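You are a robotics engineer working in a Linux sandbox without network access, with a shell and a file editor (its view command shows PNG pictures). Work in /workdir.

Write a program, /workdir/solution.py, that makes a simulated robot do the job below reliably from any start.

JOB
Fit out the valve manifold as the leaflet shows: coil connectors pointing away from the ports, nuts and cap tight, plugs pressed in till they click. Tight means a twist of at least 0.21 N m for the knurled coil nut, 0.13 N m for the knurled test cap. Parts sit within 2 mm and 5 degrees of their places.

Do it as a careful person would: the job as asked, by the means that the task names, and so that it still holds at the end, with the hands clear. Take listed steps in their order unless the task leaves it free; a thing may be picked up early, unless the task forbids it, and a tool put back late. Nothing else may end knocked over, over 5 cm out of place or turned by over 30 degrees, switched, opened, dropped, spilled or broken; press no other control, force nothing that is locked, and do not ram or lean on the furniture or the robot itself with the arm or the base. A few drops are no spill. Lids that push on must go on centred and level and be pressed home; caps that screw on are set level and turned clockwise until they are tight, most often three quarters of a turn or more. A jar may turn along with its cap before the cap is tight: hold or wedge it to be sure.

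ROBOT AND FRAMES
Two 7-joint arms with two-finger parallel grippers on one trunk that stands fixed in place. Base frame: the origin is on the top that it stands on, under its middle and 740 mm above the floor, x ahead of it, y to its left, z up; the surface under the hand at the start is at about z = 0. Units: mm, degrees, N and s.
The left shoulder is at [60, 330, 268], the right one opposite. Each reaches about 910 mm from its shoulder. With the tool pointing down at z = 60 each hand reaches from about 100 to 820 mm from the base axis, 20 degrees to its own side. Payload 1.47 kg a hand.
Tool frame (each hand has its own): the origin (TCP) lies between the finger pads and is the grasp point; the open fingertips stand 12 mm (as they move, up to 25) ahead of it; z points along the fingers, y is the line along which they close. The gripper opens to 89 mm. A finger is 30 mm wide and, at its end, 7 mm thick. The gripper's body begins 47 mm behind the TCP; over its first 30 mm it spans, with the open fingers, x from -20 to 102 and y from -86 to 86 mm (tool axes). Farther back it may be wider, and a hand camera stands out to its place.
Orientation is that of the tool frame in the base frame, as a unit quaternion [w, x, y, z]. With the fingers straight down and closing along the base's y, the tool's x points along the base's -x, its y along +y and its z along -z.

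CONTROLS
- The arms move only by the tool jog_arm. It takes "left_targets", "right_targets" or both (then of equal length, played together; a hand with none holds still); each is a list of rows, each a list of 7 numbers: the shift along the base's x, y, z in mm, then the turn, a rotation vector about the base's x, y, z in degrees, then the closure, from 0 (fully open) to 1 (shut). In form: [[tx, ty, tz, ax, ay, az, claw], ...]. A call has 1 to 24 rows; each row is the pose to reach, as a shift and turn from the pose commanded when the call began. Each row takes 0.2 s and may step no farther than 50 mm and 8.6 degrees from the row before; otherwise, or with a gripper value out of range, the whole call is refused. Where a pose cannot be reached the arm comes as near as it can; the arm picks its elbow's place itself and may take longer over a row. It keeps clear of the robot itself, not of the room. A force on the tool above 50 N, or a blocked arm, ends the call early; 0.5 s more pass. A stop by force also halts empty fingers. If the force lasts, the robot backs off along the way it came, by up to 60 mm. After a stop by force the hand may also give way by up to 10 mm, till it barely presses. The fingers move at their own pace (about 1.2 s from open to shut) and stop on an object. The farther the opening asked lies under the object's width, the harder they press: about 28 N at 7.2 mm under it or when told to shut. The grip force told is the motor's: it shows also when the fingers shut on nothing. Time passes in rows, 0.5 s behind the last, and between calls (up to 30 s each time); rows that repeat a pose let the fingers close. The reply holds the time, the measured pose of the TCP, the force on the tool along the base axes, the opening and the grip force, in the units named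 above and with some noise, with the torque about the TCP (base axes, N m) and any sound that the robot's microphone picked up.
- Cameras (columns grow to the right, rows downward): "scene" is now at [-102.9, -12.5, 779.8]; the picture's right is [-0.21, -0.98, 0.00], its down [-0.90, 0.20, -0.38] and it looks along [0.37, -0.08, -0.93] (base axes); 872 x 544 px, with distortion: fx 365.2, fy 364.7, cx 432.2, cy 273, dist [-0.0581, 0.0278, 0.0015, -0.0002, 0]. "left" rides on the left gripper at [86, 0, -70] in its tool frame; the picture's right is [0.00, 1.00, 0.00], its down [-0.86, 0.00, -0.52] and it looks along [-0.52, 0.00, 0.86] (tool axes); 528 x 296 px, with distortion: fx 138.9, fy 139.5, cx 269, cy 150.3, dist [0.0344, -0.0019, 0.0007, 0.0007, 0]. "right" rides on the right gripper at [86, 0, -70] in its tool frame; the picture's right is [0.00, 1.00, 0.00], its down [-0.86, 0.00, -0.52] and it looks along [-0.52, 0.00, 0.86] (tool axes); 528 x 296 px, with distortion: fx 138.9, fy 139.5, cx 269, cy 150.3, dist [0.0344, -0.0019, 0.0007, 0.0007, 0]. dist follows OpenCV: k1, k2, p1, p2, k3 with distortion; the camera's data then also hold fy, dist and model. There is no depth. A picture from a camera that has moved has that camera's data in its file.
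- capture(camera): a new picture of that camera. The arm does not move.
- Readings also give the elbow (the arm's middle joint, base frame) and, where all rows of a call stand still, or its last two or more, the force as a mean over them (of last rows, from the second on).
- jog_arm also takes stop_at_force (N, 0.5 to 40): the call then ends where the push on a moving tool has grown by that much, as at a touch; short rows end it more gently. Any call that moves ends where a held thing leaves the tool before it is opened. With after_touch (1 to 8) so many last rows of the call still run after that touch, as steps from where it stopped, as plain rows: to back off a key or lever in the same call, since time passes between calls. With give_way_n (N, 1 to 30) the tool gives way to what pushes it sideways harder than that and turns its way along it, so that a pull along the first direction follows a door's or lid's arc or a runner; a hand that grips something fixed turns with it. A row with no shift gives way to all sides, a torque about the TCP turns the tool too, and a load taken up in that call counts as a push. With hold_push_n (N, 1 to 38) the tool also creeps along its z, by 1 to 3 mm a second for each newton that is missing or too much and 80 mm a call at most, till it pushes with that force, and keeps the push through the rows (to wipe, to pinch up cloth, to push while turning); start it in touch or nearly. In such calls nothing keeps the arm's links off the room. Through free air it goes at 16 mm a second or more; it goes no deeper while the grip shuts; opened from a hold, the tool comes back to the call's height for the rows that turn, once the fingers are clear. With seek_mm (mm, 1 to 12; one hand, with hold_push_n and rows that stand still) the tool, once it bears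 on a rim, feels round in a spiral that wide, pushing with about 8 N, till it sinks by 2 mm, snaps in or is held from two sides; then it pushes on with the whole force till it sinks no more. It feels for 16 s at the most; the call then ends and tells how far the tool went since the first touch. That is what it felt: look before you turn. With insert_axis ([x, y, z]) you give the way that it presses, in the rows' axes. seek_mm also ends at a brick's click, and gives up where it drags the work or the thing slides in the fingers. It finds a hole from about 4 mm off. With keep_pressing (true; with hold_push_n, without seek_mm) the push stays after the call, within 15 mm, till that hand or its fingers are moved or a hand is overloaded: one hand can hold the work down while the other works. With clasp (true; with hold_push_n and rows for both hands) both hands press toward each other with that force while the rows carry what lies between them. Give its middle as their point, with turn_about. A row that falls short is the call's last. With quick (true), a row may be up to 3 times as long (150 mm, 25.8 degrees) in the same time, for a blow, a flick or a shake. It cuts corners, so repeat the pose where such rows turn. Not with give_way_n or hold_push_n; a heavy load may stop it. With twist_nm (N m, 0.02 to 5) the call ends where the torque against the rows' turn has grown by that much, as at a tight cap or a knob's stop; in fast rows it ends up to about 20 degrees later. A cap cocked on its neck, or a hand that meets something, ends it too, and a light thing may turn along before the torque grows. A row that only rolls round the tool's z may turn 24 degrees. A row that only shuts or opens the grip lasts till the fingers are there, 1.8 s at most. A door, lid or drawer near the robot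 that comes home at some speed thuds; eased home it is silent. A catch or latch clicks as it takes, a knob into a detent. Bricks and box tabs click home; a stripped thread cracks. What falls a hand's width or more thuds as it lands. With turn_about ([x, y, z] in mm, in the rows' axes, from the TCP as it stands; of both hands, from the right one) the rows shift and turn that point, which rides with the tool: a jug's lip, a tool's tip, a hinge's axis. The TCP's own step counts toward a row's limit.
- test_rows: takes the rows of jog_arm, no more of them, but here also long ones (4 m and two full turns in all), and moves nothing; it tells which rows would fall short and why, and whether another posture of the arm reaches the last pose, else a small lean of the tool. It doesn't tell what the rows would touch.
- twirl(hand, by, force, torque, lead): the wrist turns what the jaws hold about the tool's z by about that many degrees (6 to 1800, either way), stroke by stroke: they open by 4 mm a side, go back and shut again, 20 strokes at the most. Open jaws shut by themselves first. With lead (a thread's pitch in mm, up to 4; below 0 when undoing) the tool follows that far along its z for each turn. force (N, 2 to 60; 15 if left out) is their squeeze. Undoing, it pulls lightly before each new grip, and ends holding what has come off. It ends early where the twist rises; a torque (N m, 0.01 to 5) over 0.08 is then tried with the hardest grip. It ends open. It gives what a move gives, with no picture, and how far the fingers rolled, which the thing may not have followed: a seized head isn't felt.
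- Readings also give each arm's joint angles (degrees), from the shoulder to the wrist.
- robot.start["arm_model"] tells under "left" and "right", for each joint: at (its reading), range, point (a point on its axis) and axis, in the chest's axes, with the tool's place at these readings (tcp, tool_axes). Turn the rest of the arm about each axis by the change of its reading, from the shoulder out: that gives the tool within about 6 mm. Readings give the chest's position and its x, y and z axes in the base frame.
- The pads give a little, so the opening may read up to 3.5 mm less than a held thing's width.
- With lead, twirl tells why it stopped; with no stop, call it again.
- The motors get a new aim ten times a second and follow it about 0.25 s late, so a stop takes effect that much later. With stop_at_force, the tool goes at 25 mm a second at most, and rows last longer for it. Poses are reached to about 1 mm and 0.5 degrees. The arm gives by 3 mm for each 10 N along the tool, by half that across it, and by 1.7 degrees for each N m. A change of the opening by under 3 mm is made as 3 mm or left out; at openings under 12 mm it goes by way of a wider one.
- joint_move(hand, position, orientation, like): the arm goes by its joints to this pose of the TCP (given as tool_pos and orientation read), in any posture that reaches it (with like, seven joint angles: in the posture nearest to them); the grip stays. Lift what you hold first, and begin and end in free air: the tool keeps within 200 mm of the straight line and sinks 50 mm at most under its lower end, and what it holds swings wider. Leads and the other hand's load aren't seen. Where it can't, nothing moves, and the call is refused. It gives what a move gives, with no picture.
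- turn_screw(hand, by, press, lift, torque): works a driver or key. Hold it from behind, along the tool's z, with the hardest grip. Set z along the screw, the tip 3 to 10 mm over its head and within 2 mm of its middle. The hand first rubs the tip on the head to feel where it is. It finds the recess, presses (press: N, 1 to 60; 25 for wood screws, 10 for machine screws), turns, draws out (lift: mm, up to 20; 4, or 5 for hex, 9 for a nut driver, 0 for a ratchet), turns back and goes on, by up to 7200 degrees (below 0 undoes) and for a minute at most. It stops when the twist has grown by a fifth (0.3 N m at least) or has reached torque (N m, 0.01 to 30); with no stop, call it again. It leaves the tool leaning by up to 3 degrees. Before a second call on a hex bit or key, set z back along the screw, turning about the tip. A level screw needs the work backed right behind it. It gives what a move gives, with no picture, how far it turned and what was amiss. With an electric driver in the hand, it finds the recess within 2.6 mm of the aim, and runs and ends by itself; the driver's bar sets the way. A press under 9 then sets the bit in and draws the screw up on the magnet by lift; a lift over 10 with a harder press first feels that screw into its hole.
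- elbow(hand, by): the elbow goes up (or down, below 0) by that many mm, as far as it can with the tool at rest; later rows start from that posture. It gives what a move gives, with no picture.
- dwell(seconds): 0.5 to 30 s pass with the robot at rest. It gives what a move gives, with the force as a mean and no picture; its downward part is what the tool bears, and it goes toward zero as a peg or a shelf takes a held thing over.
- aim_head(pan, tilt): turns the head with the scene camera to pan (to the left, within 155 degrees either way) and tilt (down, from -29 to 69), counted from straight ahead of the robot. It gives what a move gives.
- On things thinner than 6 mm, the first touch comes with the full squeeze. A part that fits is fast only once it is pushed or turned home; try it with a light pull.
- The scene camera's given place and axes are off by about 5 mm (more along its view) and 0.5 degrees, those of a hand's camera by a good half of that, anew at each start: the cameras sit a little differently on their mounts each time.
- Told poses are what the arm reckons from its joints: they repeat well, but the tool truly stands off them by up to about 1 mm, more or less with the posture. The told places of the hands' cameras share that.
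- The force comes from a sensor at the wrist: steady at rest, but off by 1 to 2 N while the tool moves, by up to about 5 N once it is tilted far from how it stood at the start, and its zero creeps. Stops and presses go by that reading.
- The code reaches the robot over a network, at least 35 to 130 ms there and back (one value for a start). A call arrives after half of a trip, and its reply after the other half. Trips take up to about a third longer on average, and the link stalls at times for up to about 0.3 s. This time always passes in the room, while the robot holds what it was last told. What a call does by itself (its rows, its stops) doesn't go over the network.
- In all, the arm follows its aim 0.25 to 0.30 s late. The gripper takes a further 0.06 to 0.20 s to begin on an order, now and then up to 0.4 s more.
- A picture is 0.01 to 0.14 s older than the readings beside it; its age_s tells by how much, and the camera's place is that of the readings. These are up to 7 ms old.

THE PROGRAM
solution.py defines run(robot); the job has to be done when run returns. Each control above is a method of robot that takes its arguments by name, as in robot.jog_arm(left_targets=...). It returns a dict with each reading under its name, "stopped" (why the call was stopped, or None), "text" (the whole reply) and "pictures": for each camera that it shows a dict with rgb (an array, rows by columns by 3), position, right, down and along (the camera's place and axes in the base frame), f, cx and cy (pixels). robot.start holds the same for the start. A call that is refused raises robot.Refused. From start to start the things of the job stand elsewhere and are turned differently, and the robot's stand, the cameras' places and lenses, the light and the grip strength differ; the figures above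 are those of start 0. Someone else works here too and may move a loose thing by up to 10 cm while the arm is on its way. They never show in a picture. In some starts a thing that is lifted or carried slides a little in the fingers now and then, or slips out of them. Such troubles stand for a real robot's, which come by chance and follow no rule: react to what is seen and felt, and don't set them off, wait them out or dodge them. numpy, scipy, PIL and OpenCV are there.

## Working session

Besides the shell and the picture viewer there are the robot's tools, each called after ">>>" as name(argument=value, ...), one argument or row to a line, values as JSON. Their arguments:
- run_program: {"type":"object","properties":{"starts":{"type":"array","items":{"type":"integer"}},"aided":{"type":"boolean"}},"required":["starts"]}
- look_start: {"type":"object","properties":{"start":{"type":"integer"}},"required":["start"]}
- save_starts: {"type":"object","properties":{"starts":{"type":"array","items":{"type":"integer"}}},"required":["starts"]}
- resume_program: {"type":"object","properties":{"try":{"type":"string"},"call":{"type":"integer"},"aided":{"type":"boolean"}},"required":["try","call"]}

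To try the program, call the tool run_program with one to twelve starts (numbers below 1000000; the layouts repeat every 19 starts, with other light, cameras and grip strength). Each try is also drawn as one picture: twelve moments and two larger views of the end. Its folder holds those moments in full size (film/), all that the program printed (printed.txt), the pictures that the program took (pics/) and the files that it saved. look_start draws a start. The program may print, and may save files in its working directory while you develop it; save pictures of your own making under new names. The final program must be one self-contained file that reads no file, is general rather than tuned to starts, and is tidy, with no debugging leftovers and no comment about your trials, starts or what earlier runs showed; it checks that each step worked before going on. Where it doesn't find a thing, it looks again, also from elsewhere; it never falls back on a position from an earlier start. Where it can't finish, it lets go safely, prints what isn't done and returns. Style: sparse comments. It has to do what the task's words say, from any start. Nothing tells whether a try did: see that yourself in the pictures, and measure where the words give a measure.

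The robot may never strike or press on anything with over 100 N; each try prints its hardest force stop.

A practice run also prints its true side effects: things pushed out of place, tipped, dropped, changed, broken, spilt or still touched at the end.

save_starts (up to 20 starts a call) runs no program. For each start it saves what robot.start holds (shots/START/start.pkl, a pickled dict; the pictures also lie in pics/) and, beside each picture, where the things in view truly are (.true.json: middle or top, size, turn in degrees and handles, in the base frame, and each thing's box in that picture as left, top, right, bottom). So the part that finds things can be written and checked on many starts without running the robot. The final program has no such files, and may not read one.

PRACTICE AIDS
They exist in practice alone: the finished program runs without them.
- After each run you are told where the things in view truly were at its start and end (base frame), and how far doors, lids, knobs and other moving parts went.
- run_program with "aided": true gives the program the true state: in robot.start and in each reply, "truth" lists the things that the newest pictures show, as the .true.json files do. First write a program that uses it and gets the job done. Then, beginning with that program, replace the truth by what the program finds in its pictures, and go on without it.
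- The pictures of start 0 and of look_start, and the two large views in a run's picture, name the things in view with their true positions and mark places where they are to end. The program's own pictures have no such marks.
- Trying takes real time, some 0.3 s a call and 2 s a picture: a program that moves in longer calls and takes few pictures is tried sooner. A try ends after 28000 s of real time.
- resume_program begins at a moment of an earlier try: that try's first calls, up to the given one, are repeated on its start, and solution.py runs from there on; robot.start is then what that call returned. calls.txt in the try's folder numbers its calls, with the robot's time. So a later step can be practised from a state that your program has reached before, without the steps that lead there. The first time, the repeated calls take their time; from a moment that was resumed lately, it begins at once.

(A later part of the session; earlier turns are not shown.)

```bash
cd /workdir && ls && wc -l src/*.py solution.py && cat build.sh && cat src/d_bench.py
```

```text
__pycache__
base0.py
build.sh
cal0.npy
dv.py
e1.py
ev.sh
fall.py
fitman.py
geo.py
lay.py
lib.py
lib_old.py
mont.py
o.sh
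pics
runs
rv.py
sh.sh
sheet.py
shots
show.py
solution.py
src
src_019
src_020
src_024
src_026
src_027
start0
sub.py
t1.py
t10.py
t11.py
t12.py
t13.py
t14.py
t15.py
t16.py
t17.py
t18.py
t19.py
t2.py
t20.py
t21.py
t22.py
t23.py
t24.py
t25.py
t26.py
t27.py
t28.py
t29.py
t3.py
t30.py
t31.py
t32.py
t33.py
t34.py
t35.py
t36.py
t37.py
t38.py
t39.py
t4.py
t40.py
t41.py
t42.py
t43.py
t44.py
t45.py
t46.py
t47.py
t48.py
t49.py
t5.py
t50.py
t51.py
t52.py
t53.py
t54.py
t55.py
t56.py
t57.py
t58.py
t59.py
t6.py
t60.py
t61.py
t7.py
t8.py
t9.py
tv.py
v
x1.py
x2.py
x3.py
x4.py
x5.py
    68 src/a_head.py
   555 src/b_vision.py
   179 src/c_arm.py
   440 src/d_bench.py
    66 src/dev.py
   262 src/e_job.py
  1504 solution.py
  3074 total
#!/bin/bash
# usage: build.sh final | dev [extra.py]
cd /workdir
if [ "$1" = final ]; then cat src/[a-e]_*.py > solution.py; else cat src/[a-e]_*.py $2 src/dev.py $3 > solution.py; fi
cat src/[a-e]_*.py > lib.py
python -m py_compile solution.py && wc -l solution.py


@dataclass(frozen=True)
class Handling:
    """Gripped width, fingertip height over the foot, play on letting go, foot height when home and on entering."""
    width: float
    fingertips: float
    play: float
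    seat: float
    entry: float
    thread: float = 0.0
    torque: float = 0.0

    @property
    def opening(self):
        return self.width + 16

    @property
    def release(self):
        return self.width + self.play


HANDLING = {
    'coil': Handling(38, 22, 8, 43, 97),
    'nut': Handling(28, 3, 7, 87, 97, thread=7.8, torque=0.21),
    'cap': Handling(22, 3, 7, 51.3, 63, thread=6.2, torque=0.13),
    'plug': Handling(15, 12.5, 4, 26, DECK),
}
OVER_CONNECTOR = 38.0
LEAFLET_STEPS = [
    *(('coil', colour, stem) for colour, stem in zip(('grey', 'green', 'grey'), STEMS)),
    *(('nut', 'grey', stem) for stem in STEMS),
    ('cap', 'yellow', TEST_POINT),
    *(('plug', colour, port) for colour, port in zip(('red', 'blue', 'yellow', 'yellow'), PORTS)),
]
# Distances that the hand needs from each kind of thing, and that it would like to have.
CLEARANCE = {'leaflet': (0, 40), 'column': (1, 30), 'shoulder': (0, 30), 'mast': (3, 25), 'manifold': (1, 6),
             'mat': (1, 2)}
TILTS = (0, -12, -20, -25, -30, -38, 15, 28)


def hinge(part):
    """The level line about which a fallen part tips toward upright, and the angle to its next rest."""
    up = part.axes[2]
    goal = np.eye(3)[0 if up[2] < -0.5 or (part.kind == 'coil' and abs(up[1]) > 0.5) else 2]
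    line = np.cross(goal, up)
    most = 75 if part.kind == 'plug' and part.round else 95
    return part.axes @ line / norm(line), min(np.degrees(np.arccos(goal @ up)), most)


def handling_of(part):
    if part.upright:
        return HANDLING[part.kind]
    return replace(HANDLING[part.kind], width=round(np.ptp(np.vstack(part.hulls()) @ hinge(part)[0])))


class Bench:
    """What is known of the table, and the ways of looking at it."""

    def __init__(self, robot):
        self.robot = robot
        self.arms = [Arm(robot, 'left'), Arm(robot, 'right')]
        self.furniture = [Thing('mast', np.zeros(3)), *(Thing('column', np.r_[arm.base, 0]) for arm in self.arms)]
        self.manifold, self.head_error = None, np.zeros(6)
        self.loose, self.filled, self.doubted = [], [], []
        self.upset = set()

    @property
    def fixtures(self):
        return self.furniture + [self.manifold, replace(self.manifold, kind='mat')]

    @property
    def fitted(self):
        return [self.on_manifold(seat) for seat in self.filled]

    @property
    def screens(self):
        """What hides the table in a picture; the blank margin at the leaflet's foot does not."""
        return [replace(thing, origin=thing.to_world([0, 0, 16 * (thing.kind == 'leaflet')]))
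                for thing in self.fixtures + self.fitted]

    @property
    def wanted(self):
        return [kind for kind in HANDLING if any(kind == step[0] for step in LEAFLET_STEPS[len(self.filled):])]

    def on_manifold(self, seat):
        return seat.placed(self.manifold.origin, self.manifold.axes)

    def use(self, arm):
        for other in self.arms:
            if other is not arm:
                other.park()

    def view(self, arm=None, screens=None):
        camera = arm.side if arm else 'scene'
        picture = self.robot.capture(camera=camera)['pictures'][camera]
        screens = self.screens if screens is None else screens
        veiled = [thing for thing in screens if thing.kind == 'mat' and self.upset & {'cap', 'plug'}]
        hulls = [hull for thing in screens if thing not in veiled for hull in thing.hulls()]
        for other in self.arms:
            hulls += [hull for index, hull in enumerate(other.hulls()) if other is not arm or index not in (1, 2)]
        view = View(picture, arm.camera_error if arm else self.head_error, hulls)
        for mat in veiled:
            view.veil(mat)
        return view

    def overviews(self, screens=None):
        self.use(None)
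        for pan in (0, 45, -45):
            self.robot.aim_head(pan=pan, tilt=64)
            yield self.view(screens=screens)

    def locate_manifold(self):
        yaws = self.manifold.yaw + np.arange(-40, 41, 4) if self.filled else range(0, 360, 4)
        for view in self.overviews(self.furniture):
            manifold = find_manifold(view, yaws)
            if manifold.score > 0.7:
                self.manifold = fit_manifold([view], manifold)[0]
                return view
        raise Failure('the manifold was not found')

    def survey(self):
        """Finds everything with the head camera, then corrects that by what the hand cameras see."""
        view = self.locate_manifold()
        leaflet = find_leaflet(view)
        self.furniture += [leaflet] * bool(leaflet.score > 0.3)
        self.note(self.view())
        manifold = max((self.calibrate(arm) for arm in self.arms), key=lambda thing: thing.score)
        offset, self.manifold = manifold.origin - self.manifold.origin, manifold
        self.head_error = np.r_[offset @ view.axes, 0, 0, 0]
        for thing in [leaflet, *self.loose]:
            thing.origin = thing.origin + offset

    def calibrate(self, arm):
        """Learns how the hand camera sits on its mount by looking at the manifold from several sides."""
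        for _ in range(2):
            self.use(arm)
            x, y = np.clip(self.manifold.origin[0] + 55, *LANE), self.manifold.origin[1]
            views = []
            for z, swing in ((TRAVEL_Z, 180), (TRAVEL_Z, 280), (140, 230), (140, 130), (TRAVEL_Z, 80)):
                arm.follow([[x, y, z, swing, 0]] if views else arm.route([x, y, z, swing, 0]))
                views.append(self.view(arm, self.furniture))
            rough = max((find_manifold(view, [self.manifold.yaw]) for view in views), key=lambda thing: thing.score)
            manifold, arm.camera_error = fit_manifold(views, rough, 7, calibrate=True)
            if manifold.score > 0.5:
                return manifold
            self.locate_manifold()
        raise Failure(f'the {arm.side} hand camera does not see the manifold')

    def track_manifold(self, arm):
        """Measures the manifold anew from where the hand is; it can slide on the table."""
        view = self.view(arm, self.fitted + [arm.load])
        seen = max((fit_manifold([view], self.manifold, reach)[0] for reach in (3, 7)), key=lambda thing: thing.score)
        if seen.score < 0.45:
            self.locate_manifold()
            raise Mishap('the manifold is not where it was')
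        self.manifold = seen

    def plausible(self, part):
        return (-95 < part.centre[0] < 560 and abs(part.centre[1] - self.manifold.origin[1]) < 650
                and all(thing.distance(part.centre) > 6 for thing in self.fixtures))

    def note(self, view):
        """Brings the list of loose parts up to date with a picture; the closer look counts."""
        fresh = [part for part in find_parts(view, self.wanted, self.upset) if self.plausible(part)]
        for part in fresh:
            if any(norm(part.centre - old.centre) < 20 and part.grain > 0.85 * old.grain for old in self.doubted):
                part.score *= 0.6
        kept = []
        for part in self.loose:
            grain = view.grain(part.centre)
            visible = view.open_at(view.project(part.centre)) and view.covers(part.centre)
            confirmed = part.grain == 0 and any(norm(part.centre - new.centre) < 22 for new in fresh)
            if not visible or grain > max(1.25 * part.grain, 0 if confirmed else 2.0):
                kept.append(part)
        self.loose = kept + [part for part in fresh if all(norm(part.centre - old.centre) > 22 for old in kept)]

    def matching(self, seat, score=0.0):
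        return [part for part in self.loose if (part.kind, part.colour) == (seat.kind, seat.colour) and part.score > score]

    def lookouts(self):
        """Takes one new look after another, with the head and with the hands."""
        yield next(self.overviews())
        for arm in sorted(self.arms, key=lambda arm: norm(arm.base - self.manifold.origin[:2])):
            self.use(arm)
            for x, y, swing in ((150, 690, 180), (330, 480, 180), (380, 150, 240), (230, 0, 180)):
                arm.travel([x, y * arm.sign, 280, 180 + (swing - 180) * arm.sign, 0])
                yield self.view(arm)
        yield from self.overviews()

    def search(self, seat):
        """Lists of loose parts that could go on this seat: known ones, those of further looks, doubtful ones."""
        sure = 0.7 if seat.colour == 'grey' and seat.kind not in self.upset else 0.55
        yield self.matching(seat, sure)
        for view in self.lookouts():
            self.note(view)
            yield self.matching(seat, sure)
        self.upset.add(seat.kind)
        yield self.matching(seat)


@dataclass
class Move:
    cost: float
    arm: Arm = None
    part: Thing = None
    pick: np.ndarray = None
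    place: np.ndarray = None
    stroke: float = 0.0
    home: bool = False
    opening: float = 0.0  # given only where the part is gripped anyhow


def cheapest(moves):
    return min(moves, key=lambda move: move.cost, default=Move(np.inf))


class Planner:
    """Chooses the arm and the hand poses that take a part to its place with the most room to spare."""

    def __init__(self, bench):
        self.bench = bench
        self.tested, self.shunned = [], []

    @staticmethod
    def grasps(arm, thing, tilt):
        handling = HANDLING[thing.kind]
        yaws, heights = bearing(thing.origin[:2] - arm.base) + np.linspace(*SWING, 21), np.full(21, handling.fingertips)
        if thing.kind == 'coil':
            yaws, heights = thing.yaw + np.array([0, 180, 90, 270]), np.repeat([handling.fingertips, OVER_CONNECTOR], 2)
        # Right beside its own base the hand has to stay farther out and use the edge of the pads.
        edge = np.clip(101 - norm(thing.origin[:2] - arm.base), 0, 10)
        pinch = np.array([-0.15 * tilt - edge, 0, fingertip(handling.width)])
        heights = heights + (15 + np.sign(tilt) * pinch[0]) * abs(heading(tilt)[1])
        positions = thing.origin + np.outer(heights, [0, 0, 1]) - tool_axes(yaws, tilt) @ pinch
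        return arm.poses(positions, yaws, tilt)

    def costs(self, arm, poses, opening, part):
        wrists = arm.wrists(poses)
        span, off_middle = norm(wrists - arm.shoulder), np.abs(poses[:, 3] - 180) / (180 - SWING[0])
        costs = (np.maximum(150 - span, 0) / 30) ** 2 + (np.maximum(span - 600, 0) / 30) ** 2 + 0.2 * off_middle ** 4
        costs += 4 * off_middle * np.clip((175 - norm(poses[:, :2] - arm.base)) / 80, 0, 1)
        costs += np.clip(-arm.sign * poses[:, 1] / 80, 0, 1) * np.clip((190 - poses[:, 0]) / 60, 0, 1)
        costs[(span < 100) | (span > 650) | (off_middle > 1.04)] = np.inf
        for tested_arm, pose, reached in self.tested:
            if tested_arm is arm and not reached:
                costs += np.where(self.alike(poses, pose), np.inf, 0.4 * (norm(poses[:, :3] - pose[:3]) < 25))
        costs += sum(1.5 * self.alike(poses, pose) for shunned_arm, pose in self.shunned if shunned_arm is arm)
        live = np.isfinite(costs)
        if not live.any():
            return costs
        axes = tool_axes(arm.yaw(poses[live]), poses[live, 4])
        points = poses[live, None, :3] + hand_points(opening) @ axes.transpose(0, 2, 1)
        costs[live] += np.where(points[..., 2].min(1) < 0.5, np.inf, 0)
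        shoulders = [Thing('shoulder', np.r_[other.base, 0]) for other in self.bench.arms if other is not arm]
        fitted = self.bench.fitted
        for thing in self.bench.fixtures + shoulders + fitted + self.bench.loose:
            least, ample = CLEARANCE.get(thing.kind, (0.5, 4) if thing in fitted else (1.5, 14))
            if thing not in self.bench.furniture + shoulders:
                costs[thing.distance(wrists) < 70 + 45 * (thing.kind == 'manifold') * (abs(poses[:, 4]) > 40)] = np.inf
            if thing is part or thing.distance(poses[:, :3]).min() > (350 if thing.kind in CLEARANCE else 180):
                continue
            top = max(hull[:, 2].max() for hull in thing.hulls())
            low = points[:, points[..., 2].min(0) < top + ample]
            gap = thing.distance(low).min(1, initial=np.inf)
            costs[live] += np.where(gap < least, np.inf, 1.5 * np.clip((ample - gap) / (ample - least), 0, 1) ** 2)
        return costs

    @staticmethod
    def alike(poses, pose):
        apart = np.abs(poses - pose)
        return (norm(apart[..., :3]) < 20) & (apart[..., 3] < 22) & (apart[..., 4] < 4)

    def options(self, thing, part, seated=False):
        """For each arm and tilt: the poses at the thing, their costs, and the stroke that turning is free for."""
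        handling, table = HANDLING[thing.kind], {}
        for arm in self.bench.arms:
            for tilt in TILTS:
                poses, stroke = self.grasps(arm, thing, tilt), 0.0
                costs = self.costs(arm, poses, handling.release if seated else handling.opening, part)
                if seated and handling.thread:
                    strokes = np.zeros(len(poses))
                    for i in range(1, len(poses)):
                        free = max(costs[i - 1:i + 1]) < costs.min() + 1.5
                        strokes[i] = free * (strokes[i - 1] + poses[i, 3] - poses[i - 1, 3])
                    stroke = strokes.max()
                    costs = np.where((strokes == stroke) & (stroke > 50), costs.min() + 60 / max(stroke, 1), np.inf)
                if thing.kind == 'coil':
                    costs[2:] += np.inf if seated or abs(tilt) > 15 else 0.5 + 0.04 * abs(tilt)
                lean = (0.15 if handling.thread else 0.06) if seated else 0.012
                table[arm, tilt] = poses, costs + lean * abs(tilt), stroke
        return table

    @staticmethod
    def pair(part, picks, places):
        moves = []
        for (arm, tilt), (poses, costs, _) in picks.items():
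            goals, goal_costs, stroke = places[arm, tilt]
            totals = costs[:, None] + goal_costs + 0.25 * arm.parked
            if part.kind == 'coil':
                totals[~np.eye(4, dtype=bool)] = np.inf
            totals += 0.0003 * np.abs(poses[:, None, 3] - goals[:, 3])
            i, j = np.unravel_index(totals.argmin(), totals.shape)
            moves.append(Move(totals[i, j], arm, part, poses[i], goals[j], stroke))
        return cheapest(moves)

    def spots(self, part):
        """Some free places on the table."""
        grid = np.array([(x, y, 0.0) for x in range(220, 400, 40) for y in range(-480, 481, 30)])
        things = [thing for thing in self.bench.fixtures + self.bench.loose if thing is not part]
        room = np.min([thing.distance(grid + [0, 0, 2]) for thing in things], 0)
        merit = np.minimum(room, 75) - 0.03 * norm(grid - part.origin * [1, 1, 0]) - 0.05 * np.abs(grid[:, 1])
        spots = []
        for _ in range(3 if part.upright else 5):
            spots.append(grid[merit.argmax()])
            merit[norm(grid - spots[-1]) < 130] = -np.inf
        return np.array(spots)

    def transfer(self, parts, seat):
        """The cheapest move of an upright part to the seat, or to a free spot where it can be gripped anew."""
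        places = self.options(seat, None, seated=True)
        picks = {part: self.options(part, part) for part in parts}
        moves = [replace(cheapest(self.pair(part, picks[part], places) for part in parts), home=True)]

        def least(table):
            return min(costs.min() for _, costs, _ in table.values())

        part = min(parts, key=lambda part: least(picks[part]))
        if moves[0].cost > least(picks[part]) + least(places) + 1.1:
            for spot in self.spots(part):
                for yaw in (0,) if part.round else (0, 90, -90):
                    there = self.options(Thing(part.kind, spot, spin(yaw)), part)
                    moves.append(self.pair(part, picks[part], there))
                    moves[-1].cost += 0.8 + self.pair(part, there, places).cost
        return cheapest(moves)

    @staticmethod
    def clasp(arm, part, yaw, tilt, end):
        """The pose that grips a fallen part as deeply as the table allows at both tilts, and that depth."""
        frames, offsets = (tool_axes(yaw, tilt), tool_axes(yaw, end)), np.linspace(-10, 10, 21)
        turned = part.moved(np.r_[0, 0, 0, (end - tilt) * frames[0][:, 1]])
        heights = part.centre[2] - 2, turned.centre[2] - turned.lowest + 3
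        depths = np.min([(height - 15 * abs(axes[2, 0]) - offsets * axes[2, 0]) / -axes[2, 2]
                         for height, axes in zip(heights, frames)], 0).clip(None, 8)
        i = (depths - 0.1 * np.abs(offsets)).argmax()
        position = part.centre - frames[0] @ [offsets[i], 0, fingertip(handling_of(part).width) - depths[i]]
        return arm.poses(position, yaw, tilt), depths[i]

    @staticmethod
    def landings(arm, held, tilt, spots):
        """Poses at this tilt that put the held thing down on the spots."""
        axes = tool_axes(0, tilt)
        height = max(-held.placed(np.zeros(3), axes).lowest, 2 + 15 * abs(axes[2, 0]) - 25 * axes[2, 2])
        yaws = (bearing(spots[:, :2] - arm.base)[:, None] + np.linspace(*SWING, 11)).ravel()
        positions = (np.repeat(spots, 11, 0) - tool_axes(yaws, tilt) @ held.centre) * [1, 1, 0] + [0, 0, height]
        return arm.poses(positions, yaws, tilt)

    def tumble(self, part):
        """The cheapest move that tips a fallen part toward upright, or takes it to where that can be done."""
        (line, angle), opening, spots = hinge(part), handling_of(part).opening, self.spots(part)
        leans = [(low, low + angle) for low in (-38, -30, -22) if low + angle < 61]
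        ways = [(bearing(line) - 90 + turn, leans) for turn in (range(0, 360, 45) if part.round else (0,))]
        ways += [(yaw + 180, [lean[::-1] for lean in leans]) for yaw, _ in ways]
        moves = []
        for arm in self.bench.arms:
            for yaw, leans in ways:
                for tilt, end in [*leans, (0, 0), (-25, -25)]:
                    pick, depth = self.clasp(arm, part, yaw, tilt, end)
                    cost = self.costs(arm, pick[None], opening, part)[0] + (0.15 * (8 - depth) if end != tilt else 4)
                    if cost < cheapest(moves).cost:
                        places = self.landings(arm, part.relative(*arm.frame(pick)), end, spots)
                        totals = cost + self.costs(arm, places, opening, part)
                        if end == tilt:
                            totals += self.costs(arm, places + [0, 0, 8, 0, leans[0][0] - tilt], opening, part)
                        moves.append(Move(totals.min(), arm, part, pick, places[totals.argmin()]))
        return cheapest(moves)

    def fetch(self, part):
        """The cheapest move that takes a part out of a tight corner, gripped anyhow."""
        moves, spots, width = [], self.spots(part), handling_of(part).width
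        ways = [(np.arange(0, 360, 10), width, width + 16, [0])]
        if part.kind == 'coil':
            ways = [(bearing(axis) + np.array([-90, 90]), width, width + 12, [0, 10, 20, 28])
                    for axis, width in zip(part.axes.T, (38, 38, 44)) if abs(axis[2]) < 0.5]
        for arm, (yaws, width, opening, rises), tilt in product(self.bench.arms, ways, (0, -20, 20, -35, 35, -50, 50)):
            yaws, offsets, rises = (grid.ravel() for grid in np.meshgrid(yaws, [-10, 0, 10], rises))
            axes, (cos, sin) = tool_axes(yaws, tilt), heading(tilt)
            depths = (part.centre[2] - MAT - 2 - rises - 15 * abs(sin) - offsets * sin) / cos
            pinches = np.c_[offsets, 0 * offsets, fingertip(width) - depths]
            picks = arm.poses(part.centre - np.einsum('nij,nj->ni', axes, pinches), yaws, tilt)
            costs = self.costs(arm, picks, opening, part) + 0.04 * np.abs(offsets) + 0.01 * abs(tilt)
            if part.kind == 'coil':
                fingers = picks[:, None, :3] + hand_points(width + 3) @ axes.transpose(0, 2, 1)
                costs[part.distance(fingers).min(1) < 0.5] = np.inf
                depths += 15
            costs += np.where(depths < 1, np.inf, 0.2 * np.maximum(6 - depths, 0))
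            if costs.min() < cheapest(moves).cost:
                pick = picks[costs.argmin()]
                places = self.landings(arm, part.relative(*arm.frame(pick)), tilt, spots)
                totals = costs.min() + self.costs(arm, places, opening, part)
                moves.append(Move(totals.min(), arm, part, pick, places[totals.argmin()], opening=opening))
        return cheapest(moves)

    def sidelong(self, arm, above):
        """A pose from which the camera sees what lies below from another side."""
        poses = np.r_[above[:4], np.clip(above[4], -30, 0)] + np.outer([0, -40, 40, -70, 70], [0, 0, 0, 1, 0])
        return poses[(self.costs(arm, poses, round(arm.opening), None) + [3, 1, 1, 0, 0]).argmin()]

    def reaches(self, arm, pose, stroke=0.0):
        for tested_arm, tested, reached in self.tested:
            if tested_arm is arm and self.alike(pose, tested):
                return reached
        reached = arm.can_follow([*arm.route(pose), pose - [0, 0, 0, stroke, 0]])
        if not reached and not arm.parked:
            arm.park()
            return self.reaches(arm, pose, stroke)
        self.tested.append((arm, pose, reached))
        return reached

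    def plan(self, parts, seat):
        """The next move that brings one of the parts nearer to the seat, or None."""
        upright = [part for part in parts if part.upright]
        for _ in range(24):
            move = self.transfer(upright, seat) if upright else Move(np.inf)
            if np.isinf(move.cost):
                move = cheapest(self.tumble(part) for part in parts if not part.upright)
            if np.isinf(move.cost):
                move = cheapest(map(self.fetch, parts))
            if np.isinf(move.cost):
                return None
            self.bench.use(move.arm)
            if self.reaches(move.arm, move.pick) and self.reaches(move.arm, move.place, move.stroke):
                return move
        return None

    def aside(self, arm):
        """A pose that puts what the hand holds down on a free spot."""
        poses = self.landings(arm, arm.held, arm.pose[4], self.spots(arm.load))
        costs = self.costs(arm, poses, handling_of(arm.load).opening, None)
        return next((pose for pose in poses[costs.argsort()[:8]] if self.reaches(arm, pose)), poses[costs.argmin()])
```

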